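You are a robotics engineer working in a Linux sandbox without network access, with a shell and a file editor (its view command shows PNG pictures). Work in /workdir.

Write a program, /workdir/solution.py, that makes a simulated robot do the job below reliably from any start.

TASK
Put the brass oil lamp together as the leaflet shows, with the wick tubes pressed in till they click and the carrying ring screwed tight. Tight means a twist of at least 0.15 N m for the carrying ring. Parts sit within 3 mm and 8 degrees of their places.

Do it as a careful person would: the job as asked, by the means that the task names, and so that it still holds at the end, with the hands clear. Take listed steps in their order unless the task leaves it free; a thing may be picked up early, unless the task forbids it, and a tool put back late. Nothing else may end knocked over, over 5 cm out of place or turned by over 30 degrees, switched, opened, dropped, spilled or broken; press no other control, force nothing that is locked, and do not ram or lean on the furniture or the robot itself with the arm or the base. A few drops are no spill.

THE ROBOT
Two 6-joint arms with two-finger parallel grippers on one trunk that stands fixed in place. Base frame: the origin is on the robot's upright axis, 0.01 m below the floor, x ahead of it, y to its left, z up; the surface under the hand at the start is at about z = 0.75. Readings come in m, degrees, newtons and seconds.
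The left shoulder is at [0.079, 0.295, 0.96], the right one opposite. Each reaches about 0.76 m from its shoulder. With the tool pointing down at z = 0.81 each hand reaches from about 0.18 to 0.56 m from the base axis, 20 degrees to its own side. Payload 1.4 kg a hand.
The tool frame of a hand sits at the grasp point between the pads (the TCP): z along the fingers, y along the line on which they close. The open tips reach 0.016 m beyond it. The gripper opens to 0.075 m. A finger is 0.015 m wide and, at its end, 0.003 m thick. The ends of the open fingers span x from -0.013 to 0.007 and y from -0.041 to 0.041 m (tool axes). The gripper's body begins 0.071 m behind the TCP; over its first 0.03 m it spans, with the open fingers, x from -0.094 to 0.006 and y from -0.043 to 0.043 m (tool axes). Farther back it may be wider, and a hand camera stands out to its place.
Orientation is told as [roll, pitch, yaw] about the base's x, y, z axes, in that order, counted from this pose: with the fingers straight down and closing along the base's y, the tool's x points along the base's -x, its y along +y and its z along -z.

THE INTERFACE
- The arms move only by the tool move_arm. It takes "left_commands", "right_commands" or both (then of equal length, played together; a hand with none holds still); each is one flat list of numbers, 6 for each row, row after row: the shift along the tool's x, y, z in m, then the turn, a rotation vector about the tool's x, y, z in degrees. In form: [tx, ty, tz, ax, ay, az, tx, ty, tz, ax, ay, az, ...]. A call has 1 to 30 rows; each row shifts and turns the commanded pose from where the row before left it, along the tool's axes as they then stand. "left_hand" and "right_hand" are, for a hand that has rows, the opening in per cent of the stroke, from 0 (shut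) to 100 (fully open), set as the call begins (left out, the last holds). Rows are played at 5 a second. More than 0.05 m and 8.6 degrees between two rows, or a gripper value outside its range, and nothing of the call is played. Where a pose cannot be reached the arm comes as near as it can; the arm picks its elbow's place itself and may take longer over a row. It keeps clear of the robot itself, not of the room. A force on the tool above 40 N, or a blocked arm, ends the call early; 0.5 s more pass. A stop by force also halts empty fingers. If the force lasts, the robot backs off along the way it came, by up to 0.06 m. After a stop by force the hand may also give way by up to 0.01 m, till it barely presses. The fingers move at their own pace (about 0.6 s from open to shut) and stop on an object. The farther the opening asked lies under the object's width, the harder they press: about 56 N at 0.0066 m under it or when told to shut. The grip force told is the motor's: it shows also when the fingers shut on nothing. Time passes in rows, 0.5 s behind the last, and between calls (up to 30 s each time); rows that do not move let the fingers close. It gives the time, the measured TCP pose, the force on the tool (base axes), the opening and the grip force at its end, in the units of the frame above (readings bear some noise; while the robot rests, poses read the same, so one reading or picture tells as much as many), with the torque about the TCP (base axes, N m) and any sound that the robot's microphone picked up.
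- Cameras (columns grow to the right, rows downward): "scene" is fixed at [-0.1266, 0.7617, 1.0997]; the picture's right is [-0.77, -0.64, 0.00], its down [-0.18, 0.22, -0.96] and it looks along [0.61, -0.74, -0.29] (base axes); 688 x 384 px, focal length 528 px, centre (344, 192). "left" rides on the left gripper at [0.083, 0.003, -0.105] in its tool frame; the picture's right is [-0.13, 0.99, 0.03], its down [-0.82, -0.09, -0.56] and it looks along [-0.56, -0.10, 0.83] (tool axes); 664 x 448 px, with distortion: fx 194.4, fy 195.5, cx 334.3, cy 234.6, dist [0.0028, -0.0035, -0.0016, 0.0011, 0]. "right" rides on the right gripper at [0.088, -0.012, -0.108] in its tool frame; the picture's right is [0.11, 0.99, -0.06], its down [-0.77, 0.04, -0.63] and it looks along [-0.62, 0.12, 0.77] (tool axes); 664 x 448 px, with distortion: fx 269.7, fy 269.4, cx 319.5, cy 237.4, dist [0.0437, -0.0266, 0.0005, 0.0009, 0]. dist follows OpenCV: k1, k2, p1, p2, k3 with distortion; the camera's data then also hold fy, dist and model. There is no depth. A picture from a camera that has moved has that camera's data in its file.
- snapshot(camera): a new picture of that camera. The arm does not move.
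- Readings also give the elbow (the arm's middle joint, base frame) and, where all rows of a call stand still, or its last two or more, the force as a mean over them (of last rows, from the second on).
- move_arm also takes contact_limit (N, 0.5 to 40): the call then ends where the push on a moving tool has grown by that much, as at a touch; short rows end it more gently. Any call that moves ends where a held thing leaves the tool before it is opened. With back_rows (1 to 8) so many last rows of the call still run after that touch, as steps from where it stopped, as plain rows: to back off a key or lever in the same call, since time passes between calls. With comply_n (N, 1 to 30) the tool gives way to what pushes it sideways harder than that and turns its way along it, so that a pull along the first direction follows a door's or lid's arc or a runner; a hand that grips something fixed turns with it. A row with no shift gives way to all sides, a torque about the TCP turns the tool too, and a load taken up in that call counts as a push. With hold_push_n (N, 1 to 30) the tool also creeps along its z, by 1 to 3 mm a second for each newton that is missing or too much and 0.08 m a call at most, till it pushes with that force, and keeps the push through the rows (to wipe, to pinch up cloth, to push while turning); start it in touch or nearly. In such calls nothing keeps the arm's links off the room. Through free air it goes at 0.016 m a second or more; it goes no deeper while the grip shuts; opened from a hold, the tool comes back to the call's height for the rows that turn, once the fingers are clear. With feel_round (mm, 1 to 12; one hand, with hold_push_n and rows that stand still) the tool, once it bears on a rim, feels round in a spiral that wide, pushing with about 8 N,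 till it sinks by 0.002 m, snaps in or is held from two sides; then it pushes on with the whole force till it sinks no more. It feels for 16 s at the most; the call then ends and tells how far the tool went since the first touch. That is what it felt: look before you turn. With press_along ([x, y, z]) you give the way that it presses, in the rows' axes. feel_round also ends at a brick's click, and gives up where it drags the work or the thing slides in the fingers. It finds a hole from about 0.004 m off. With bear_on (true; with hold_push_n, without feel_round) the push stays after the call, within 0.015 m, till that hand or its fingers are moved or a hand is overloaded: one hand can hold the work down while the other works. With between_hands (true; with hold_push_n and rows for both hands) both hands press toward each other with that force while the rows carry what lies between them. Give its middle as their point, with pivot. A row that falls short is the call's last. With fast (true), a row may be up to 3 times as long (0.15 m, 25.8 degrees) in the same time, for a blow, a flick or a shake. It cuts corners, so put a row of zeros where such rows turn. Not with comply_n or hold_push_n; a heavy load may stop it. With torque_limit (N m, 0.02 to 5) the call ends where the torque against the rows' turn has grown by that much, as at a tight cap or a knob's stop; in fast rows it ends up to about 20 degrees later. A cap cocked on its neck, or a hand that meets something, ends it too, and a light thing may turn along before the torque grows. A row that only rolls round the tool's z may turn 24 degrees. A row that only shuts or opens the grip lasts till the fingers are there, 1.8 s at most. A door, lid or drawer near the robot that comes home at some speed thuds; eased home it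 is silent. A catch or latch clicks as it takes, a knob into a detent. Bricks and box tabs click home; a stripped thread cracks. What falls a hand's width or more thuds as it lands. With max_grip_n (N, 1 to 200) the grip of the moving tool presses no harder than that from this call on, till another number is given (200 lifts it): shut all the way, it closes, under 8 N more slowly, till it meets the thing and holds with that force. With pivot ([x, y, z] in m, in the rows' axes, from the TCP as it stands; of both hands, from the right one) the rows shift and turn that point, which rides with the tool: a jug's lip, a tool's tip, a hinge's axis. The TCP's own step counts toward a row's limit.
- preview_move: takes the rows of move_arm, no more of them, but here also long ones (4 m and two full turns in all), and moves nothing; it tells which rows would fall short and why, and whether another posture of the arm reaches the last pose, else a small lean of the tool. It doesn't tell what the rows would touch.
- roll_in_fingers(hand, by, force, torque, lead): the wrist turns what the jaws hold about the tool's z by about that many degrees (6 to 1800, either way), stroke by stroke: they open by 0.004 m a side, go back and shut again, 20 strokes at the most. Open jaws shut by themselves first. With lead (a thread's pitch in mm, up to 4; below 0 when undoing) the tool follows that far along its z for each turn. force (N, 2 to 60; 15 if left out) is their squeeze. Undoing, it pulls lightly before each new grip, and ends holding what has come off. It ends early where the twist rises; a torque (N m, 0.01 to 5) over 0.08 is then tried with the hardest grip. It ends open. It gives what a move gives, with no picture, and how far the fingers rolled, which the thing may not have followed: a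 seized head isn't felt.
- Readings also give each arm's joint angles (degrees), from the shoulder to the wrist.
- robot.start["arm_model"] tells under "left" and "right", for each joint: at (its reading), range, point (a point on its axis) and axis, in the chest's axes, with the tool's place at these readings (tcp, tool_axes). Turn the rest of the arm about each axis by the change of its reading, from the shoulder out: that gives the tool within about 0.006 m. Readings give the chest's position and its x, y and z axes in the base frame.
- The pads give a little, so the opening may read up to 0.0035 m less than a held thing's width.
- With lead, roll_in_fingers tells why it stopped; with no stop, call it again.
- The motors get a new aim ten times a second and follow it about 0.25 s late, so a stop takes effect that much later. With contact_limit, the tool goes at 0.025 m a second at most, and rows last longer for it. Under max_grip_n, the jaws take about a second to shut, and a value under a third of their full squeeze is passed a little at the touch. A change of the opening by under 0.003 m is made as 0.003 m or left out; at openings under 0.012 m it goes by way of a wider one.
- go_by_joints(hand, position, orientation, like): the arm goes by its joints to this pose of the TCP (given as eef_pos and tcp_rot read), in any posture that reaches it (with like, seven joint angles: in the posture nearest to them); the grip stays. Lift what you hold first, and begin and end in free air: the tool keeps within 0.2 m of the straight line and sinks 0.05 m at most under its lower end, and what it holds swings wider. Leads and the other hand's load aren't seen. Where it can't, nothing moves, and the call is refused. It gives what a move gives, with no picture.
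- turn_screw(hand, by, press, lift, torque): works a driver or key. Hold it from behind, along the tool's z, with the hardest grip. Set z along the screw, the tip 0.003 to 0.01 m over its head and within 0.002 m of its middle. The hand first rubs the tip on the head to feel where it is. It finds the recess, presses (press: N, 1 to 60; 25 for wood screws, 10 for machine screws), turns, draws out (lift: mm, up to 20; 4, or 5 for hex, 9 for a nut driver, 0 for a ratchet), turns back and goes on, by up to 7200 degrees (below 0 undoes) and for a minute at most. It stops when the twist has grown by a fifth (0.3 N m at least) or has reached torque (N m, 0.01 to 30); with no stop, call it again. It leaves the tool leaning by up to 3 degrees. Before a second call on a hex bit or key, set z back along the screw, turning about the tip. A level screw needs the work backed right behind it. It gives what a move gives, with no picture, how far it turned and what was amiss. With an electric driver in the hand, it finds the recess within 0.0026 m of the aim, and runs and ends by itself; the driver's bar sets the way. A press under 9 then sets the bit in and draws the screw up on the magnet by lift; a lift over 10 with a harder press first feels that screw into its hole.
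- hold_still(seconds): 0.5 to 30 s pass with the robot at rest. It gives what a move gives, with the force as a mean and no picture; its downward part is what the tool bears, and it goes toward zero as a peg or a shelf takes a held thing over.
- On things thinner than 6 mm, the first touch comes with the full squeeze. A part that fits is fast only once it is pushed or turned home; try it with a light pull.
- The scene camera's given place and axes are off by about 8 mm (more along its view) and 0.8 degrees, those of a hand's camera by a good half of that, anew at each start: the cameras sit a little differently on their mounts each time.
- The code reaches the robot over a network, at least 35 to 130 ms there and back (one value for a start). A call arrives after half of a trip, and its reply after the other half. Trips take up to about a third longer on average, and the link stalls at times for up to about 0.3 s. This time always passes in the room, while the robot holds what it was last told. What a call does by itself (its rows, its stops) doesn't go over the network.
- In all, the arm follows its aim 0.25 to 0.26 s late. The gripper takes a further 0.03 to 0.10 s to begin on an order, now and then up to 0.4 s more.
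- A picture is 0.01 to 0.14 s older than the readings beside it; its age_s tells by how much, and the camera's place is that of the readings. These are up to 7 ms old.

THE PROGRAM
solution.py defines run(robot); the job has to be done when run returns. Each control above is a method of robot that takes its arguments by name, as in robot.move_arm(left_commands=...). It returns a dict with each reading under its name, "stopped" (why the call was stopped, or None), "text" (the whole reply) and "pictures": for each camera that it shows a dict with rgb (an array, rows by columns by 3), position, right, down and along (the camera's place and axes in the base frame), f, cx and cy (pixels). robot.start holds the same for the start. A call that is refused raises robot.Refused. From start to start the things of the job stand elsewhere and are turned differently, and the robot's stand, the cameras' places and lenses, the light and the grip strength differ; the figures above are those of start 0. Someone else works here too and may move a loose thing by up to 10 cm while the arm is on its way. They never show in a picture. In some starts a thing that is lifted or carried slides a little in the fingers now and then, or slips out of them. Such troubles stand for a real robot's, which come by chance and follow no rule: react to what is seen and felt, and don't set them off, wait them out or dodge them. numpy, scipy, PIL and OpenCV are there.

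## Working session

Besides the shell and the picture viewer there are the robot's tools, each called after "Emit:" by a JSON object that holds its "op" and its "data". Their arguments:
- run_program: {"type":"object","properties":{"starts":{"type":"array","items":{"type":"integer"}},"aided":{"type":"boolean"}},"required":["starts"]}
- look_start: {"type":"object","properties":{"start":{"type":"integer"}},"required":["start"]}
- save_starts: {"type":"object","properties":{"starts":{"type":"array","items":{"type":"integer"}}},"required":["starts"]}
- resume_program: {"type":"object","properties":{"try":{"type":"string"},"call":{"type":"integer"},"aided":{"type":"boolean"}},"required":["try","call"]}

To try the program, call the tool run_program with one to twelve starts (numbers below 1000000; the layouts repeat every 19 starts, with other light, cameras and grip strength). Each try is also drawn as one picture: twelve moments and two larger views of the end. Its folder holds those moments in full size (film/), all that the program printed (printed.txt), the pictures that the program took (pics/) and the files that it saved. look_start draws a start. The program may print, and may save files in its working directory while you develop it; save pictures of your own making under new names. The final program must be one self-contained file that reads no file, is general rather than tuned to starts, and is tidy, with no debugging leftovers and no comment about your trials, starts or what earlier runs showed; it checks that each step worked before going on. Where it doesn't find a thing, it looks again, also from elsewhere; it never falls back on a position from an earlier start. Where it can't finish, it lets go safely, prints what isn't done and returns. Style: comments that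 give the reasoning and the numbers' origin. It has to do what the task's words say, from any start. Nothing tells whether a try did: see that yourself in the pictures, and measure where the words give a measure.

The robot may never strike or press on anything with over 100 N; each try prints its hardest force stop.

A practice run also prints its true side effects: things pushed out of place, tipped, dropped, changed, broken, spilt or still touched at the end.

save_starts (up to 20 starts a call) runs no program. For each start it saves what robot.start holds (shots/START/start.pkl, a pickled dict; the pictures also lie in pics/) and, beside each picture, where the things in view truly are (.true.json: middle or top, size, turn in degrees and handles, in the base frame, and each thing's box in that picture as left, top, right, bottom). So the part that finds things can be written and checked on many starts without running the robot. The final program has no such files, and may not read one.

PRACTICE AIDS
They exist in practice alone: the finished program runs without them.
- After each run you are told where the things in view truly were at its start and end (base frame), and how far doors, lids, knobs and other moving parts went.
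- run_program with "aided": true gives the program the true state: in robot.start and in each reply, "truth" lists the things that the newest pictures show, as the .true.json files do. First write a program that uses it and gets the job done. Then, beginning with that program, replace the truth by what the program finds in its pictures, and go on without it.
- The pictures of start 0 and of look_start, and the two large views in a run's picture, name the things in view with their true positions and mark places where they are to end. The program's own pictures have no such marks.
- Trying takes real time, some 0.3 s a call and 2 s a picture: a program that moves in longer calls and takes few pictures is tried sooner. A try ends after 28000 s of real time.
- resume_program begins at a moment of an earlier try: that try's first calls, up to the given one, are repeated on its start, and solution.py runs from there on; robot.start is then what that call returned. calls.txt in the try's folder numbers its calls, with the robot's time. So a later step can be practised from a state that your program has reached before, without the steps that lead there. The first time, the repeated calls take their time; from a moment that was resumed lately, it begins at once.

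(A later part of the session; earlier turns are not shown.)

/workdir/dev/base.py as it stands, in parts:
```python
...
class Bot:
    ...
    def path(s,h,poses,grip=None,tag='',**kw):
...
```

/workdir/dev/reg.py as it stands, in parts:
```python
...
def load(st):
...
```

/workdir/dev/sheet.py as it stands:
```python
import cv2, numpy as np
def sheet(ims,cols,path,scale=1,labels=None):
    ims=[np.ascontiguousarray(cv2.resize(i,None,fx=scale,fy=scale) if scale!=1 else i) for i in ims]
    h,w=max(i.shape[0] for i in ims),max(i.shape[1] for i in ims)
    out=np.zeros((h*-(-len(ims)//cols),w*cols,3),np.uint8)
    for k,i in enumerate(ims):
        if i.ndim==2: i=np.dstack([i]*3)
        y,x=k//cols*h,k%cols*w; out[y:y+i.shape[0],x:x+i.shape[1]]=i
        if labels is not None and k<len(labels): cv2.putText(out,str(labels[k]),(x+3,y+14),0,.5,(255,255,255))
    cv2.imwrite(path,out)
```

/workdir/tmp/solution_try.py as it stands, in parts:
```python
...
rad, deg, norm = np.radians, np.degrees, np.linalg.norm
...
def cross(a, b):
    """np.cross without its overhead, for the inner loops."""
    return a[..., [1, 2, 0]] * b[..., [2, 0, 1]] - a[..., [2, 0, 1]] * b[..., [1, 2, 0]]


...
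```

```bash
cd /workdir
cd dev; cat > ends15.py <<'E'
import sys,glob,os,cv2,numpy as np
from sheet import sheet
ims=[]
for r in sorted(sum((glob.glob(f'/workdir/runs/{a}_start*') for a in sys.argv[1:]),[])):
    f=sorted(glob.glob(r+'/pics/*.png'),key=lambda f:int(os.path.basename(f).split('_')[0]))
    im=cv2.imread(sorted(glob.glob(r+'/film/*.png'))[-1])[20:220,420:600]
    im=cv2.resize(np.uint8(255*(im/255)**.7),None,fx=1.75,fy=1.75,interpolation=cv2.INTER_CUBIC)
    cv2.putText(im,r.split('start')[1],(3,16),0,.6,(255,0,255),2); ims.append(im)
sheet(ims,4,'/workdir/tmp/sheet.png')
E
python ends15.py 064 065; cd ..; grep -n -i -E "\b(trial|trials|debug|todo|xxx|earlier run|start [0-9]+|practice|truth|pickle|open\()" solution.py; grep -n "^import\|^from\|print(" solution.py; sed -n 1,45p solution.py; awk 'length>125' solution.py | wc -l; python -m pyflakes solution.py 2>&1 | head
```

```text
1481:                trial = nudged(T, np.random.randn(len(T), 6) * np.repeat([1, 2 / shape.radius], 3) * share * blur * self.CELL)
1482:                cells = np.int32((apply(trial, points) - self.low) / self.CELL)
1484:                T[merit > best], best = trial[merit > best], np.maximum(best, merit)
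13:import contextlib
14:import copy
15:import functools
16:import itertools
17:import re
18:from collections import Counter, namedtuple
20:import cv2
21:import numpy as np
22:from scipy import ndimage, sparse
23:from scipy.spatial import ConvexHull, cKDTree
24:from scipy.spatial.transform import Rotation
2765:                print(f"setback: {trouble}")
2925:                print(f"setback: {trouble}")
2937:        print("the lamp is put together" if job.arm_askew() < 8 else "not done: the shade arm has ended up askew")
2940:        print(f"given up, since {trouble}; not done: {', '.join(steps + job.left())}")
"""Puts the brass oil lamp together.

The arms' readings are off by millimetres and degrees, while the rod has 0.4 mm of play in
the parts. So joints and hand cameras are first calibrated against the room's own features,
and the parts are found by fitting their outlines to pictures from several sides. The foot
is slid to where both hands reach it. One hand brings each part, the other watches from the
side, and both pictures steer it in. The tubes are pressed till the click is heard, and the
ring is turned till its twist is felt. Every part is checked in its seat; one that is moved,
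missed or dropped is sought and taken again.

Lengths are in metres and angles in radians, unless a comment says otherwise.
"""
import contextlib
import copy
import functools
import itertools
import re
from collections import Counter, namedtuple

import cv2
import numpy as np
from scipy import ndimage, sparse
from scipy.spatial import ConvexHull, cKDTree
from scipy.spatial.transform import Rotation

rad, deg, norm = np.radians, np.degrees, np.linalg.norm
X, Y, Z = np.eye(3)
MM = 0.001


class Failed(Exception):
    """A step did not work; the text says why."""


# ---------------------------------------------------------------- geometry
# A pose is a 4 by 4 matrix. Most helpers also take whole arrays of them.

def unit(v):
    return np.asarray(v, float) / np.maximum(norm(v, axis=-1, keepdims=True), 1e-12)


def cross(a, b):
    """np.cross without its overhead, for the inner loops."""
    return a[..., [1, 2, 0]] * b[..., [2, 0, 1]] - a[..., [2, 0, 1]] * b[..., [1, 2, 0]]

7
python3.13: No module named pyflakes
```

View /workdir/tmp/sheet.png

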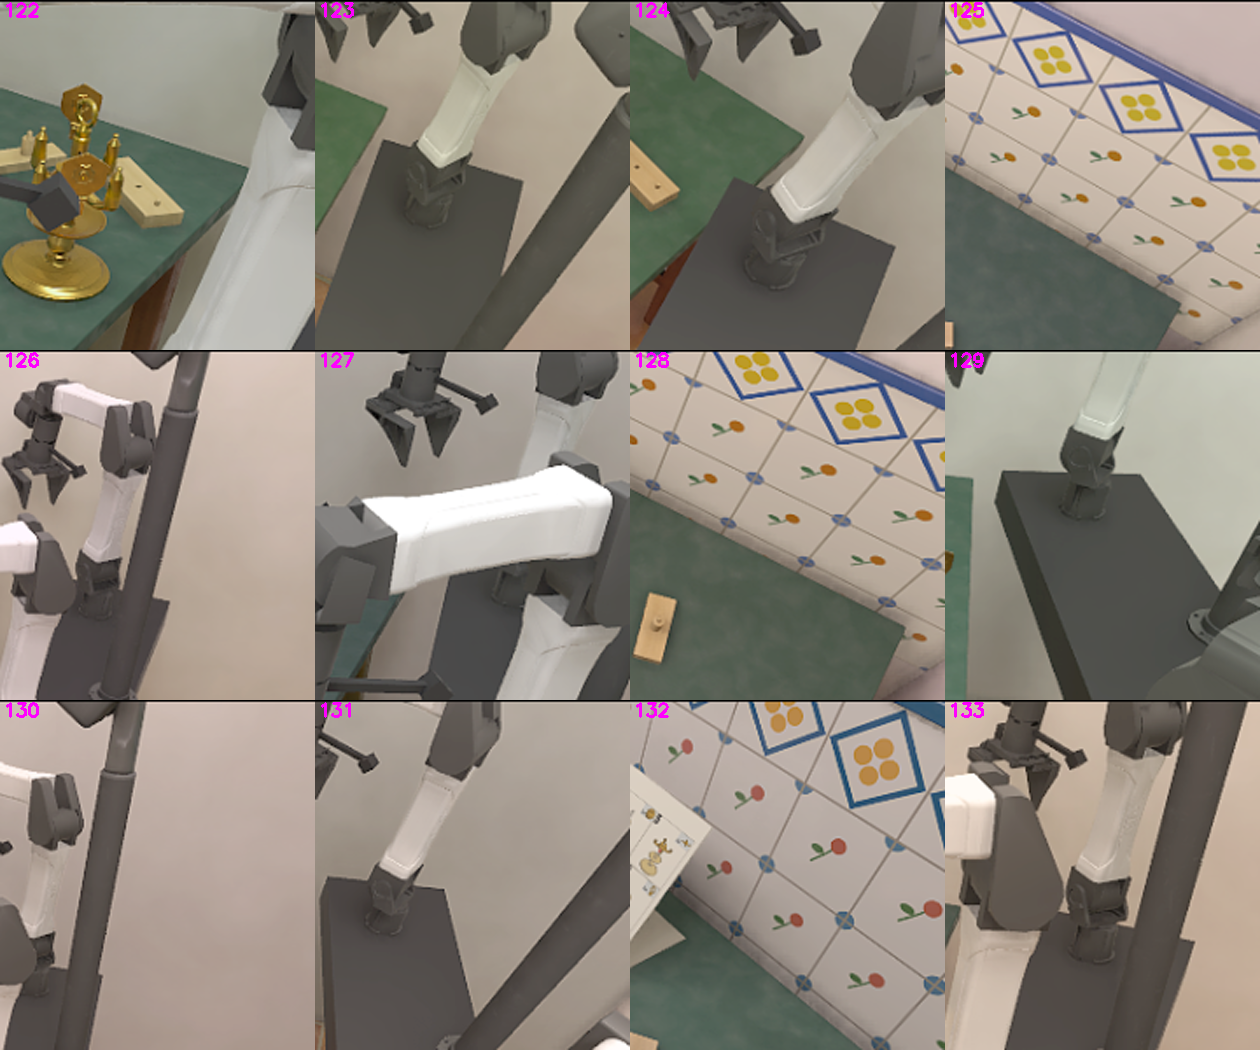

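```bash
cd /workdir/dev; cat > ends15.py <<'E'
import sys,glob,os,cv2,json,numpy as np
from sheet import sheet
F={122:(.401,-.071,.842,124),123:(.382,-.057,.848,122),124:(.398,-.102,.831,124),125:(.372,-.07,.845,120),126:(.394,-.151,.849,114),127:(.402,-.11,.835,122),
128:(.382,-.063,.84,121),129:(.381,-.098,.846,116),130:(.371,-.069,.849,126),131:(.425,-.085,.844,122),132:(.359,-.147,.85,115),133:(.372,-.138,.853,112)}
exec(os.environ.get('MORE',''))
ims=[]
for r in sorted(sum((glob.glob(f'/workdir/runs/{a}_start*') for a in sys.argv[1:]),[])):
    s=int(r.split('start')[1]); p=np.array(F[s][:3])+(0,0,.075); ax=np.r_[np.cos(np.radians(F[s][3])),np.sin(np.radians(F[s][3])),0]
    fs=sorted(glob.glob(r+'/pics/*.png'),key=lambda f:int(os.path.basename(f).split('_')[0]))
    fs=[f for f in fs if 'scene' not in f and os.path.exists(f[:-3]+'json')][-7:]
    def q(f):
        c=json.load(open(f[:-3]+'json')); d=p-c['position']; n=np.linalg.norm(d)
        return abs(d@ax)/n*.5+abs(d[2])/n+3*(d@c['along']/n<.8)+2*n
    f=min(fs,key=q); c=json.load(open(f[:-3]+'json')); d=p-c['position']; d/=np.linalg.norm(d)
    u=np.cross(d,(0,0,1)); u/=np.linalg.norm(u); w=np.cross(d,u); g=np.linspace(-.1,.1,320)
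    P=p+g[None,:,None]*u+g[:,None,None]*w-c['position']; z=P@c['along']
    im=cv2.remap(cv2.imread(f),np.float32(P@c['right']/z*c['f']+c['cx']),np.float32(P@c['down']/z*c['f']+c['cy']),cv2.INTER_CUBIC)
    im=np.uint8(255*(im/255)**.7); cv2.putText(im,str(s),(3,16),0,.6,(255,0,255),2); ims.append(im)
sheet(ims,4,'/workdir/tmp/sheet.png')
E
python ends15.py 064 065
```

```text
(no output)
```

View /workdir/tmp/sheet.png

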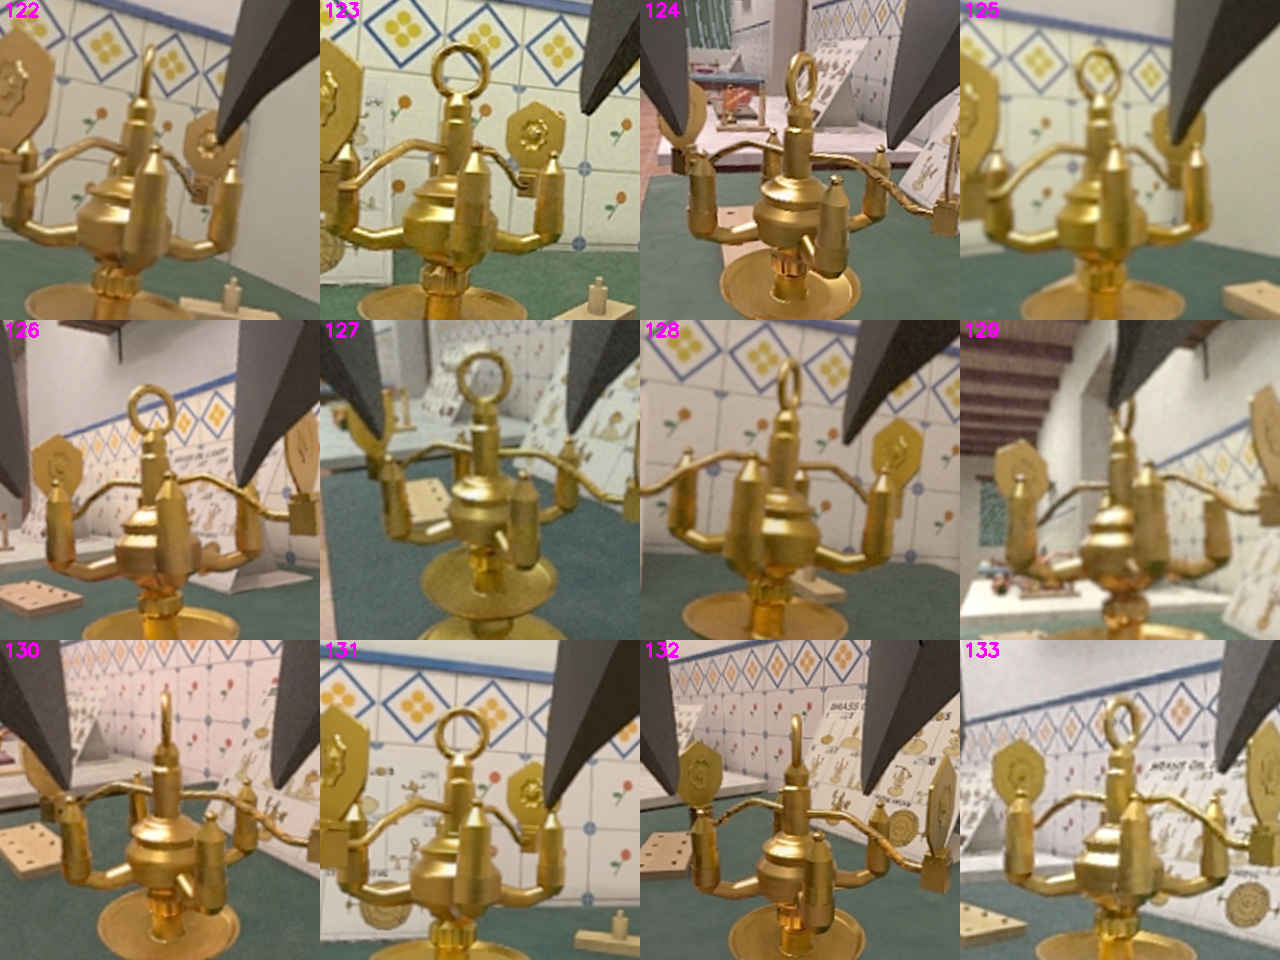

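```bash
cd /workdir; cmp solution.py tmp/solution_064.py && echo same
```

```text
same
```

Emit:
{"op": "run_program", "data": {"starts": [134,135,136,137,138,139,140]}}

```text
start 134: the program ran to its end; ended at 2027 s after 1185 calls; force stops 0; side effects: none; picture: runs/066_start134/film.png
truly, at the start (base frame, m): lamp foot middle [0.4, 0.023, 0.843], turned 54.0 degrees; brass baluster middle [0.337, 0.144, 0.763], turned -51.0 degrees; drip dish middle [0.56, 0.259, 0.75], turned -101.0 degrees; ribbed ball middle [0.569, 0.109, 0.751], turned -104.0 degrees; four-spout oil font middle [0.315, -0.161, 0.759], turned -21.0 degrees; font lid middle [0.597, 0.036, 0.751], turned -23.0 degrees; snuffer cap middle [0.35, 0.397, 0.754], turned -176.0 degrees; snuffer cap middle [0.297, 0.05, 0.754], turned 127.0 degrees; snuffer cap middle [0.529, 0.313, 0.754], turned 77.0 degrees; snuffer cap middle [0.338, 0.231, 0.754], turned -54.0 degrees; shade arm middle [0.659, -0.142, 0.761], turned 47.0 degrees; brass shield middle [0.367, -0.3, 0.783], turned -167.0 degrees; brass shield middle [0.426, -0.294, 0.783], turned 103.0 degrees; wick tube middle [0.331, 0.347, 0.748], turned -117.0 degrees; wick tube middle [0.332, 0.293, 0.748], turned 97.0 degrees; wick tube middle [0.665, 0.087, 0.748], turned -109.0 degrees
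truly, at the end (base frame, m): lamp foot middle [0.331, -0.149, 0.842], turned 27.0 degrees; brass baluster middle [0.331, -0.149, 0.79], turned -32.0 degrees; drip dish middle [0.332, -0.15, 0.823], turned -175.0 degrees; ribbed ball middle [0.331, -0.149, 0.843], turned -148.0 degrees; four-spout oil font middle [0.332, -0.15, 0.873], turned -70.0 degrees; font lid middle [0.332, -0.149, 0.903], turned -83.0 degrees; snuffer cap middle [0.276, -0.123, 0.91], turned 41.0 degrees; snuffer cap middle [0.387, -0.175, 0.91], turned 86.0 degrees; snuffer cap middle [0.358, -0.094, 0.91], turned 33.0 degrees; snuffer cap middle [0.306, -0.206, 0.91], turned -77.0 degrees; shade arm middle [0.331, -0.149, 0.91], turned 110.0 degrees; brass shield middle [0.299, -0.06, 0.927], turned 110.0 degrees; brass shield middle [0.363, -0.238, 0.927], turned 108.0 degrees; wick tube middle [0.306, -0.205, 0.893], turned 147.0 degrees; wick tube middle [0.276, -0.124, 0.893], turned 88.0 degrees; wick tube middle [0.387, -0.176, 0.893], turned 83.0 degrees
setback: no free way for the left arm
setback: the dish is no longer where it was
the lamp is put together

start 135: the program ran to its end; ended at 2177 s after 1272 calls; force stops 0; side effects: none; picture: runs/066_start135/film.png
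truly, at the start (base frame, m): lamp foot middle [0.612, 0.007, 0.829], turned -92.0 degrees; brass baluster middle [0.664, 0.429, 0.753], turned -7.0 degrees; drip dish middle [0.698, 0.244, 0.74], turned -26.0 degrees; ribbed ball middle [0.394, 0.339, 0.741], turned 165.0 degrees; four-spout oil font middle [0.483, -0.184, 0.749], turned 36.0 degrees; font lid middle [0.553, 0.103, 0.741], turned 72.0 degrees; snuffer cap middle [0.473, 0.085, 0.744], turned -15.0 degrees; snuffer cap middle [0.488, 0.043, 0.744], turned -164.0 degrees; snuffer cap middle [0.544, 0.194, 0.744], turned 123.0 degrees; snuffer cap middle [0.65, 0.346, 0.744], turned -86.0 degrees; shade arm middle [0.713, 0.031, 0.751], turned -84.0 degrees; brass shield middle [0.559, -0.351, 0.772], turned 175.0 degrees; brass shield middle [0.616, -0.356, 0.772], turned -100.0 degrees; wick tube middle [0.594, 0.216, 0.739], turned -99.0 degrees; wick tube middle [0.586, 0.272, 0.739], turned 179.0 degrees; wick tube middle [0.478, 0.16, 0.739], turned -99.0 degrees
truly, at the end (base frame, m): lamp foot middle [0.444, -0.226, 0.829], turned -107.0 degrees; brass baluster middle [0.444, -0.226, 0.779], turned -41.0 degrees; drip dish middle [0.444, -0.226, 0.81], turned -122.0 degrees; ribbed ball middle [0.444, -0.226, 0.83], turned 29.0 degrees; four-spout oil font middle [0.444, -0.226, 0.858], turned 10.0 degrees; font lid middle [0.444, -0.225, 0.886], turned 55.0 degrees; snuffer cap middle [0.477, -0.178, 0.893], turned -36.0 degrees; snuffer cap middle [0.491, -0.258, 0.893], turned 176.0 degrees; snuffer cap middle [0.397, -0.192, 0.893], turned 93.0 degrees; snuffer cap middle [0.411, -0.274, 0.893], turned 168.0 degrees; shade arm middle [0.444, -0.226, 0.893], turned -78.0 degrees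; brass shield middle [0.425, -0.137, 0.909], turned -77.0 degrees; brass shield middle [0.462, -0.314, 0.909], turned -78.0 degrees; wick tube middle [0.411, -0.274, 0.877], turned 133.0 degrees; wick tube middle [0.396, -0.193, 0.877], turned 45.0 degrees; wick tube middle [0.477, -0.178, 0.877], turned 132.0 degrees
setback: the foot is no longer where it was
the lamp is put together

start 136: the program ran to its end; ended at 2081 s after 1197 calls; force stops 0; side effects: none; picture: runs/066_start136/film.png
truly, at the start (base frame, m): lamp foot middle [0.538, -0.064, 0.846], turned -79.0 degrees; brass baluster middle [0.585, 0.253, 0.767], turned 116.0 degrees; drip dish middle [0.567, 0.097, 0.754], turned -102.0 degrees; ribbed ball middle [0.577, -0.185, 0.755], turned -34.0 degrees; four-spout oil font middle [0.402, -0.254, 0.763], turned -171.0 degrees; font lid middle [0.339, 0.205, 0.755], turned 155.0 degrees; snuffer cap middle [0.532, 0.127, 0.772], turned 1.0 degrees; snuffer cap middle [0.586, 0.095, 0.763], turned -36.0 degrees; snuffer cap middle [0.423, 0.09, 0.758], turned -10.0 degrees; snuffer cap middle [0.492, 0.151, 0.758], turned 145.0 degrees; shade arm middle [0.733, -0.365, 0.765], turned 50.0 degrees; brass shield middle [0.44, -0.395, 0.787], turned 9.0 degrees; brass shield middle [0.497, -0.379, 0.787], turned -164.0 degrees; wick tube middle [0.603, 0.185, 0.753], turned -176.0 degrees; wick tube middle [0.406, -0.028, 0.753], turned 1.0 degrees; wick tube middle [0.321, -0.089, 0.753], turned -58.0 degrees
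truly, at the end (base frame, m): lamp foot middle [0.382, -0.081, 0.846], turned -84.0 degrees; brass baluster middle [0.382, -0.081, 0.794], turned 96.0 degrees; drip dish middle [0.382, -0.081, 0.827], turned -133.0 degrees; ribbed ball middle [0.382, -0.081, 0.847], turned 39.0 degrees; four-spout oil font middle [0.382, -0.081, 0.876], turned -145.0 degrees; font lid middle [0.382, -0.081, 0.906], turned 126.0 degrees; snuffer cap middle [0.441, -0.091, 0.913], turned -90.0 degrees; snuffer cap middle [0.393, -0.021, 0.913], turned -150.0 degrees; snuffer cap middle [0.371, -0.141, 0.913], turned -19.0 degrees; snuffer cap middle [0.322, -0.07, 0.913], turned 124.0 degrees; shade arm middle [0.382, -0.081, 0.913], turned 124.0 degrees; brass shield middle [0.329, -0.003, 0.93], turned 124.0 degrees; brass shield middle [0.434, -0.159, 0.93], turned -57.0 degrees; wick tube middle [0.322, -0.07, 0.896], turned 76.0 degrees; wick tube middle [0.371, -0.141, 0.896], turned 165.0 degrees; wick tube middle [0.442, -0.091, 0.896], turned 108.0 degrees
the lamp is put together

start 137: the program ran to its end; ended at 1945 s after 1151 calls; force stops 0; side effects: none; picture: runs/066_start137/film.png
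truly, at the start (base frame, m): lamp foot middle [0.465, -0.083, 0.843], turned -93.0 degrees; brass baluster middle [0.488, -0.259, 0.766], turned 137.0 degrees; drip dish middle [0.547, 0.022, 0.754], turned -84.0 degrees; ribbed ball middle [0.679, -0.272, 0.755], turned -167.0 degrees; four-spout oil font middle [0.33, -0.323, 0.762], turned -86.0 degrees; font lid middle [0.297, -0.147, 0.755], turned 65.0 degrees; snuffer cap middle [0.661, 0.132, 0.758], turned 100.0 degrees; snuffer cap middle [0.618, -0.053, 0.758], turned 120.0 degrees; snuffer cap middle [0.534, 0.169, 0.758], turned -136.0 degrees; snuffer cap middle [0.571, 0.322, 0.758], turned 106.0 degrees; shade arm middle [0.644, -0.311, 0.765], turned -27.0 degrees; brass shield middle [0.325, -0.456, 0.785], turned 146.0 degrees; brass shield middle [0.372, -0.487, 0.785], turned 146.0 degrees; wick tube middle [0.575, 0.156, 0.752], turned 9.0 degrees; wick tube middle [0.653, 0.081, 0.752], turned 19.0 degrees; wick tube middle [0.574, 0.207, 0.752], turned -84.0 degrees
truly, at the end (base frame, m): lamp foot middle [0.382, -0.087, 0.843], turned -86.0 degrees; brass baluster middle [0.382, -0.087, 0.793], turned 116.0 degrees; drip dish middle [0.382, -0.087, 0.824], turned -114.0 degrees; ribbed ball middle [0.382, -0.087, 0.844], turned -79.0 degrees; four-spout oil font middle [0.382, -0.087, 0.872], turned 27.0 degrees; font lid middle [0.382, -0.087, 0.9], turned 141.0 degrees; snuffer cap middle [0.327, -0.069, 0.907], turned 65.0 degrees; snuffer cap middle [0.364, -0.143, 0.907], turned 117.0 degrees; snuffer cap middle [0.438, -0.105, 0.907], turned -169.0 degrees; snuffer cap middle [0.401, -0.031, 0.907], turned 43.0 degrees; shade arm middle [0.382, -0.087, 0.907], turned -63.0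 degrees; brass shield middle [0.34, -0.006, 0.923], turned 117.0 degrees; brass shield middle [0.424, -0.168, 0.923], turned 117.0 degrees; wick tube middle [0.364, -0.143, 0.891], turned 131.0 degrees; wick tube middle [0.326, -0.069, 0.891], turned 54.0 degrees; wick tube middle [0.4, -0.031, 0.891], turned 169.0 degrees
the lamp is put together

start 138: the program ran to its end; ended at 1890 s after 1137 calls; force stops 0; side effects: none; picture: runs/066_start138/film.png
truly, at the start (base frame, m): lamp foot middle [0.406, -0.049, 0.842], turned -167.0 degrees; brass baluster middle [0.299, -0.223, 0.766], turned -139.0 degrees; drip dish middle [0.58, 0.012, 0.754], turned -154.0 degrees; ribbed ball middle [0.655, 0.163, 0.755], turned -43.0 degrees; four-spout oil font middle [0.395, -0.191, 0.762], turned -80.0 degrees; font lid middle [0.648, -0.135, 0.755], turned -18.0 degrees; snuffer cap middle [0.348, 0.186, 0.758], turned 173.0 degrees; snuffer cap middle [0.538, 0.417, 0.758], turned -170.0 degrees; snuffer cap middle [0.425, 0.425, 0.758], turned 47.0 degrees; snuffer cap middle [0.365, 0.252, 0.758], turned 105.0 degrees; shade arm middle [0.532, -0.082, 0.765], turned 95.0 degrees; brass shield middle [0.375, -0.307, 0.785], turned -178.0 degrees; brass shield middle [0.43, -0.304, 0.785], turned -178.0 degrees; wick tube middle [0.35, 0.379, 0.753], turned -158.0 degrees; wick tube middle [0.455, 0.05, 0.753], turned 14.0 degrees; wick tube middle [0.335, 0.313, 0.753], turned -136.0 degrees
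truly, at the end (base frame, m): lamp foot middle [0.378, -0.054, 0.842], turned -176.0 degrees; brass baluster middle [0.378, -0.054, 0.792], turned -114.0 degrees; drip dish middle [0.378, -0.054, 0.823], turned 161.0 degrees; ribbed ball middle [0.378, -0.054, 0.842], turned -70.0 degrees; four-spout oil font middle [0.378, -0.054, 0.87], turned -58.0 degrees; font lid middle [0.378, -0.054, 0.898], turned -4.0 degrees; snuffer cap middle [0.434, -0.066, 0.905], turned 159.0 degrees; snuffer cap middle [0.392, 0.003, 0.905], turned 150.0 degrees; snuffer cap middle [0.365, -0.11, 0.905], turned -28.0 degrees; snuffer cap middle [0.322, -0.041, 0.905], turned 91.0 degrees; shade arm middle [0.378, -0.054, 0.905], turned 122.0 degrees; brass shield middle [0.331, 0.022, 0.921], turned -58.0 degrees; brass shield middle [0.425, -0.13, 0.921], turned 121.0 degrees; wick tube middle [0.391, 0.003, 0.889], turned 55.0 degrees; wick tube middle [0.435, -0.067, 0.889], turned 97.0 degrees; wick tube middle [0.322, -0.041, 0.889], turned 88.0 degrees
the lamp is put together

start 139: the program ran to its end; ended at 3299 s after 1949 calls; force stops 0; side effects: none; picture: runs/066_start139/film.png
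truly, at the start (base frame, m): lamp foot middle [0.446, 0.036, 0.845], turned -105.0 degrees; brass baluster middle [0.323, -0.151, 0.77], turned -37.0 degrees; drip dish middle [0.532, 0.213, 0.757], turned -83.0 degrees; ribbed ball middle [0.299, 0.049, 0.758], turned -32.0 degrees; four-spout oil font middle [0.422, -0.186, 0.766], turned 84.0 degrees; font lid middle [0.618, 0.003, 0.758], turned -151.0 degrees; snuffer cap middle [0.293, 0.314, 0.761], turned 168.0 degrees; snuffer cap middle [0.537, 0.419, 0.761], turned -98.0 degrees; snuffer cap middle [0.639, 0.156, 0.761], turned 168.0 degrees; snuffer cap middle [0.678, 0.108, 0.761], turned 178.0 degrees; shade arm middle [0.622, -0.366, 0.768], turned 110.0 degrees; brass shield middle [0.435, -0.306, 0.788], turned -152.0 degrees; brass shield middle [0.487, -0.286, 0.788], turned -62.0 degrees; wick tube middle [0.305, 0.396, 0.756], turned -37.0 degrees; wick tube middle [0.517, 0.353, 0.756], turned -74.0 degrees; wick tube middle [0.318, -0.009, 0.756], turned -49.0 degrees
truly, at the end (base frame, m): lamp foot middle [0.42, -0.109, 0.845], turned -130.0 degrees; brass baluster middle [0.42, -0.109, 0.796], turned 101.0 degrees; drip dish middle [0.42, -0.109, 0.826], turned -114.0 degrees; ribbed ball middle [0.42, -0.109, 0.846], turned 23.0 degrees; four-spout oil font middle [0.42, -0.109, 0.874], turned 122.0 degrees; font lid middle [0.42, -0.109, 0.902], turned -170.0 degrees; snuffer cap middle [0.433, -0.052, 0.909], turned 34.0 degrees; snuffer cap middle [0.477, -0.122, 0.909], turned -157.0 degrees; snuffer cap middle [0.407, -0.164, 0.909], turned 142.0 degrees; snuffer cap middle [0.363, -0.095, 0.909], turned 156.0 degrees; shade arm middle [0.42, -0.109, 0.909], turned 122.0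 degrees; brass shield middle [0.467, -0.185, 0.925], turned -59.0 degrees; brass shield middle [0.372, -0.033, 0.925], turned -58.0 degrees; wick tube middle [0.433, -0.052, 0.893], turned 132.0 degrees; wick tube middle [0.407, -0.165, 0.893], turned 120.0 degrees; wick tube middle [0.476, -0.122, 0.893], turned 114.0 degrees
setback: the left arm was stopped: stopped in row 6 (left hand): the held thing left the tool; the commanded pose is now the measured one
setback: the tube is no longer where it was
setback: the tube is no longer where it was
setback: the tube is no longer where it was
setback: the tube is no longer where it was
setback: the tube is no longer where it was
setback: the tube is no longer where it was
setback: the tube is no longer where it was
setback: the tube is no longer where it was
setback: the tube is no longer where it was
setback: the tube is no longer where it was
setback: the shield does not go in
the lamp is put together

start 140: the program ran to its end; ended at 2959 s after 1796 calls; force stops 0; side effects: none; picture: runs/066_start140/film.png
truly, at the start (base frame, m): lamp foot middle [0.467, -0.085, 0.834], turned -116.0 degrees; brass baluster middle [0.3, -0.153, 0.755], turned 73.0 degrees; drip dish middle [0.628, 0.118, 0.742], turned -68.0 degrees; ribbed ball middle [0.422, 0.028, 0.743], turned -1.0 degrees; four-spout oil font middle [0.468, -0.262, 0.751], turned -109.0 degrees; font lid middle [0.362, -0.102, 0.743], turned 72.0 degrees; snuffer cap middle [0.52, 0.243, 0.746], turned 114.0 degrees; snuffer cap middle [0.321, 0.18, 0.746], turned -29.0 degrees; snuffer cap middle [0.368, 0.216, 0.746], turned 13.0 degrees; snuffer cap middle [0.289, -0.012, 0.746], turned 24.0 degrees; shade arm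 middle [0.451, -0.492, 0.753], turned -19.0 degrees; brass shield middle [0.336, -0.388, 0.775], turned -109.0 degrees; brass shield middle [0.393, -0.402, 0.775], turned -8.0 degrees; wick tube middle [0.572, 0.276, 0.741], turned 13.0 degrees; wick tube middle [0.332, 0.104, 0.741], turned 100.0 degrees; wick tube middle [0.369, 0.276, 0.741], turned 113.0 degrees
truly, at the end (base frame, m): lamp foot middle [0.474, -0.255, 0.834], turned -122.0 degrees; brass baluster middle [0.474, -0.255, 0.782], turned 94.0 degrees; drip dish middle [0.473, -0.255, 0.814], turned -66.0 degrees; ribbed ball middle [0.474, -0.255, 0.834], turned 5.0 degrees; four-spout oil font middle [0.474, -0.255, 0.864], turned -78.0 degrees; font lid middle [0.474, -0.255, 0.893], turned 39.0 degrees; snuffer cap middle [0.423, -0.222, 0.9], turned 51.0 degrees; snuffer cap middle [0.506, -0.205, 0.9], turned -77.0 degrees; snuffer cap middle [0.442, -0.306, 0.9], turned -8.0 degrees; snuffer cap middle [0.525, -0.287, 0.9], turned -38.0 degrees; shade arm middle [0.474, -0.255, 0.9], turned 103.0 degrees; brass shield middle [0.453, -0.165, 0.916], turned -76.0 degrees; brass shield middle [0.494, -0.346, 0.916], turned 102.0 degrees; wick tube middle [0.423, -0.223, 0.883], turned 94.0 degrees; wick tube middle [0.441, -0.306, 0.883], turned 112.0 degrees; wick tube middle [0.506, -0.205, 0.883], turned 116.0 degrees
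setback: the fingers do not get to their place
setback: the left arm was stopped: stopped in row 5 (left hand): the held thing left the tool; the commanded pose is now the measured one
setback: the right arm was stopped: stopped in row 5 (right hand): the held thing left the tool; the commanded pose is now the measured one
setback: the tube is no longer where it was
setback: the tube does not go in
setback: the right arm was stopped: stopped in row 7 (right hand): the held thing left the tool; the commanded pose is now the measured one
setback: the arm is not put in
setback: the fingers missed the arm
the lamp is put together
```

```bash
cd /workdir
cd dev; MORE='F.update({134:(.331,-.149,.842,110),135:(.444,-.226,.829,102),136:(.382,-.081,.846,124),137:(.382,-.087,.843,117),138:(.378,-.054,.842,122),139:(.42,-.109,.845,122),140:(.474,-.255,.834,103)})' python ends15.py 066; cd ..; ls runs/066_start139/film; ls runs/066_start139/pics | wc -l; ls runs/066_start139/pics | sed -n '1,6p'; grep -v "snapshot$\|move_arm$\|go_by_joints$" runs/066_start139/calls.txt | cut -c1-200 | head -30; grep -c "held thing left" runs/06[456]_start*/printed.txt | grep -v ":0"
```

```text
00_0s.png
01_74s.png
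02_141s.png
03_285s.png
04_550s.png
05_873s.png
06_1080s.png
07_1479s.png
08_2022s.png
09_2623s.png
10_2908s.png
11_3299s.png
1078
000_left.json
000_left.png
000_right.json
000_right.png
000_scene.json
000_scene.png
runs/065_start128/printed.txt:1
runs/065_start129/printed.txt:1
runs/065_start132/printed.txt:1
runs/066_start139/printed.txt:1
runs/066_start140/printed.txt:3
```

View /workdir/tmp/sheet.png

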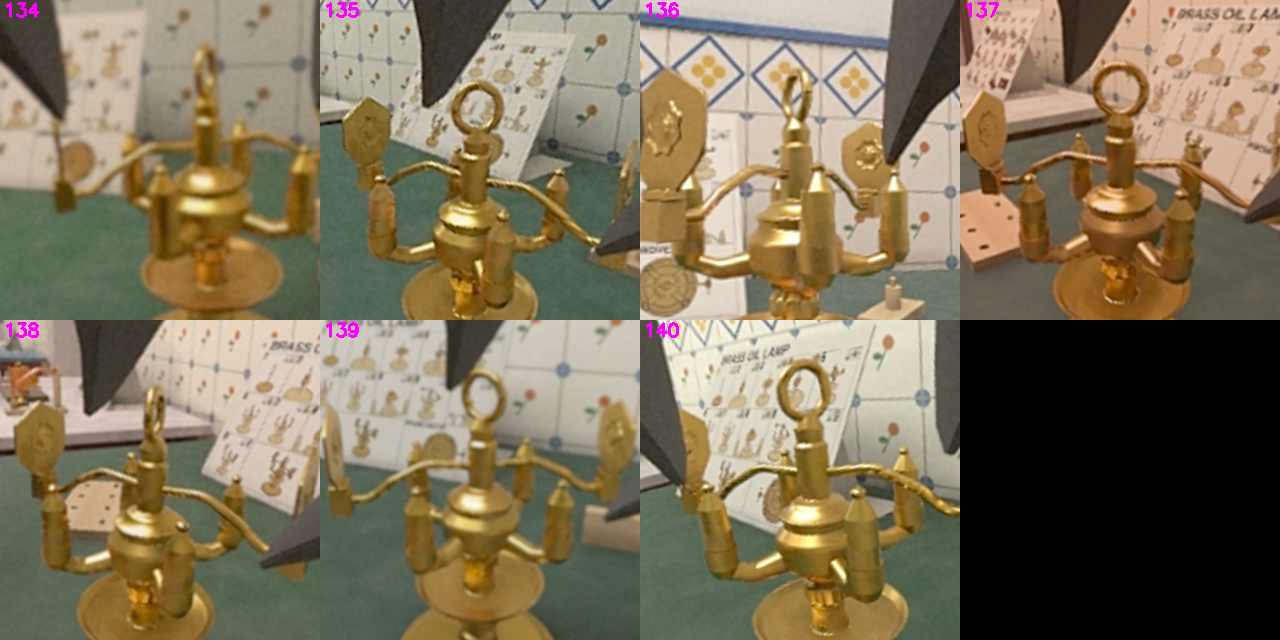

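View /workdir/runs/066_start139/film.png

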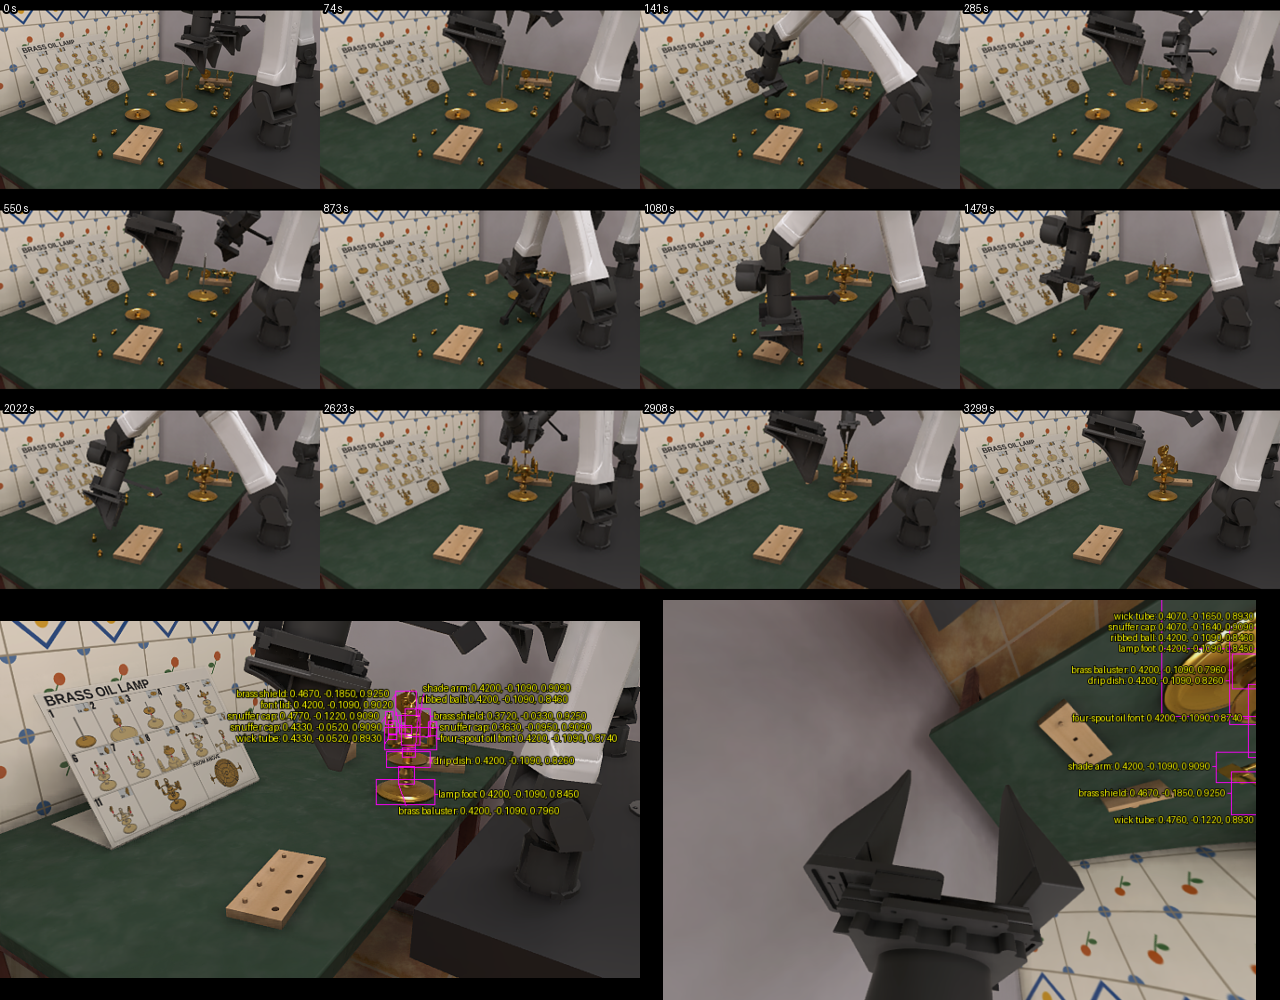

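```bash
cd /workdir/dev; python - <<'E'
import glob,os,json,cv2,numpy as np
from sheet import sheet
r='/workdir/runs/066_start139'
calls=[l.split() for l in open(r+'/calls.txt')]
snaps=[(int(c[0]),float(c[1])) for c in calls if c[3]=='snapshot']
fs=sorted(glob.glob(r+'/pics/*.png'),key=lambda f:int(os.path.basename(f).split('_')[0]))[3:]
print(len(snaps),len(fs))
out=[]
for (n,t),f in zip(snaps,fs):
    if 1050<t<2120:
        c=json.load(open(f[:-3]+'json')); p,a=np.array(c['position']),np.array(c['along'])
        h=p+a*(.756-p[2])/min(a[2],-.05)
        out.append('%d:%d%s(%.2f,%.2f)'%(n,t,f.split('_')[-1][0],h[0],h[1]))
print(' '.join(out))
sel=[(n,t,f) for (n,t),f in zip(snaps,fs) if 1380<t<1560][:30]
ims=[]
for n,t,f in sel:
    im=cv2.resize(cv2.imread(f)[::-1,::-1],(266,180),interpolation=cv2.INTER_AREA); im=np.uint8(255*(im/255)**.7); cv2.putText(im,f'{n} {t:.0f}',(3,14),0,.45,(255,0,255),1); ims.append(im)
sheet(ims,5,'/workdir/tmp/sheet.png')
E
```

```text
536 536
591:1078l(0.37,0.42) 594:1084l(0.40,0.18) 597:1090l(0.33,0.35) 609:1112l(1.52,-1.41) 612:1116l(1.52,-1.41) 613:1117r(2.58,2.83) 615:1119l(1.33,-1.11) 616:1119r(2.58,2.83) 624:1129l(1.25,-1.03) 625:1129r(2.58,2.83) 627:1131l(1.21,-0.98) 628:1131r(2.58,2.83) 632:1136l(1.27,-1.00) 633:1136r(2.58,2.83) 652:1173l(0.50,0.42) 655:1179l(0.67,0.28) 658:1184l(0.51,0.30) 663:1194r(0.62,-0.06) 666:1198r(0.53,-0.30) 669:1202r(1.22,-0.76) 672:1206r(1.00,0.04) 677:1216l(0.67,0.39) 680:1220l(0.51,0.47) 683:1226l(0.70,0.26) 686:1231l(0.46,0.23) 689:1237l(0.67,0.45) 692:1241l(0.50,0.42) 695:1247l(0.66,0.28) 698:1252l(0.51,0.27) 701:1256l(0.53,0.06) 704:1262l(0.49,0.38) 707:1268l(0.56,0.49) 710:1274l(0.49,0.41) 715:1282r(0.62,-0.07) 718:1287r(0.53,-0.30) 721:1291r(1.23,-0.78) 724:1295r(1.00,0.04) 729:1304l(0.63,0.50)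 732:1308l(0.44,0.58) 735:1312l(0.40,0.52) 738:1317l(0.58,0.51) 741:1322l(0.57,0.32) 744:1326l(0.46,0.38) 747:1332l(0.56,0.49) 750:1337l(0.45,0.52) 753:1341l(0.45,0.66) 756:1347l(0.50,0.42) 759:1353l(0.66,0.28) 762:1360l(0.51,0.30) 767:1369r(0.64,-0.06) 770:1373r(0.53,-0.30) 773:1377r(1.24,-0.78) 776:1381r(0.99,0.04) 781:1390l(0.67,0.39) 784:1395l(0.51,0.47) 787:1399l(0.67,0.45) 790:1404l(0.69,0.14) 793:1408l(0.48,0.20) 796:1411l(0.48,0.28) 799:1417l(0.62,0.36) 802:1422l(0.57,0.54) 805:1426l(0.50,0.42) 808:1431l(0.45,0.52) 811:1437l(0.63,0.44) 814:1443l(0.50,0.41) 819:1452r(0.63,-0.06) 822:1456r(0.53,-0.30) 825:1460r(1.22,-0.77) 828:1464r(1.00,0.04) 833:1473l(0.64,0.50) 836:1478l(0.44,0.58) 839:1481l(0.40,0.52) 842:1487l(0.58,0.51) 845:1491l(0.57,0.32) 848:1495l(0.46,0.37) 851:1501l(0.56,0.49) 854:1506l(0.45,0.52) 857:1511l(0.45,0.66) 860:1516l(0.50,0.42) 863:1523l(0.67,0.28) 866:1529l(0.51,0.30) 871:1538r(0.62,-0.06) 874:1543r(0.53,-0.30) 877:1546r(1.22,-0.77) 880:1551r(1.00,0.04) 885:1560l(0.66,0.39) 888:1564l(0.51,0.47) 891:1569l(0.67,0.45) 894:1573l(0.69,0.14) 897:1577l(0.48,0.21) 900:1580l(0.48,0.28) 903:1587l(0.61,0.36) 906:1592l(0.56,0.54) 909:1596l(0.50,0.42) 912:1601l(0.45,0.52) 915:1607l(0.63,0.44) 918:1613l(0.50,0.41) 923:1621r(0.64,-0.06) 926:1626r(0.53,-0.30) 929:1630r(1.22,-0.77) 932:1634r(1.00,0.04) 937:1643l(0.64,0.50) 940:1647l(0.44,0.58) 943:1651l(0.40,0.52) 946:1656l(0.58,0.51) 949:1661l(0.57,0.32) 952:1665l(0.46,0.38) 955:1671l(0.56,0.49) 958:1676l(0.45,0.52) 961:1680l(0.45,0.65) 964:1686l(0.50,0.42) 967:1692l(0.67,0.28) 970:1700l(0.51,0.31) 982:1724l(2.24,-2.16) 985:1729l(2.24,-2.16) 986:1729r(0.79,0.10) 988:1732l(2.04,-1.93) 989:1732r(0.79,0.10) 997:1741l(1.93,-1.83) 998:1742r(0.80,0.10) 1000:1744l(1.88,-1.77) 1001:1744r(0.80,0.10) 1005:1748l(2.13,-2.05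) 1006:1749r(0.80,0.10) 1022:1781l(0.44,0.52) 1025:1788l(0.63,0.44) 1028:1794l(0.48,0.41) 1033:1803r(0.62,-0.06) 1036:1808r(0.53,-0.30) 1039:1811r(1.23,-0.78) 1042:1816r(1.00,0.04) 1047:1824l(0.63,0.50) 1050:1829l(0.44,0.58) 1053:1833l(0.40,0.52) 1056:1838l(0.57,0.51) 1059:1843l(0.57,0.32) 1062:1846l(0.46,0.38) 1065:1852l(0.56,0.49) 1068:1858l(0.45,0.52) 1071:1862l(0.45,0.65) 1074:1867l(0.44,0.52) 1077:1873l(0.63,0.44) 1080:1879l(0.49,0.41) 1085:1887r(0.62,-0.06) 1088:1892r(0.53,-0.30) 1091:1895r(1.22,-0.77) 1094:1900r(0.99,0.04) 1099:1909l(0.63,0.50) 1102:1913l(0.44,0.58) 1105:1917l(0.40,0.52) 1108:1922l(0.58,0.51) 1111:1927l(0.57,0.32) 1114:1931l(0.46,0.38) 1117:1937l(0.56,0.49) 1120:1942l(0.45,0.52) 1123:1946l(0.45,0.65) 1126:1951l(0.44,0.52) 1129:1957l(0.62,0.44) 1132:1964l(0.48,0.41) 1137:1973r(0.62,-0.06) 1140:1977r(0.53,-0.30) 1143:1981r(1.21,-0.76) 1146:1985r(1.00,0.04) 1151:1994l(0.64,0.50) 1154:1998l(0.44,0.58) 1157:2002l(0.40,0.52) 1160:2007l(0.57,0.51) 1163:2012l(0.57,0.32) 1166:2016l(0.46,0.38) 1169:2022l(0.56,0.49) 1172:2027l(0.45,0.53) 1175:2031l(0.45,0.66) 1178:2036l(0.44,0.52) 1181:2042l(0.63,0.44) 1184:2049l(0.50,0.41) 1189:2057r(0.63,-0.06) 1192:2062r(0.53,-0.30) 1195:2065r(1.22,-0.77) 1198:2069r(1.00,0.04) 1203:2078l(0.63,0.50) 1206:2083l(0.44,0.58) 1209:2087l(0.40,0.52) 1212:2092l(0.58,0.51) 1215:2097l(0.57,0.32) 1218:2100l(0.46,0.38) 1221:2106l(0.56,0.50) 1224:2112l(0.45,0.52) 1227:2116l(0.45,0.65)
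```

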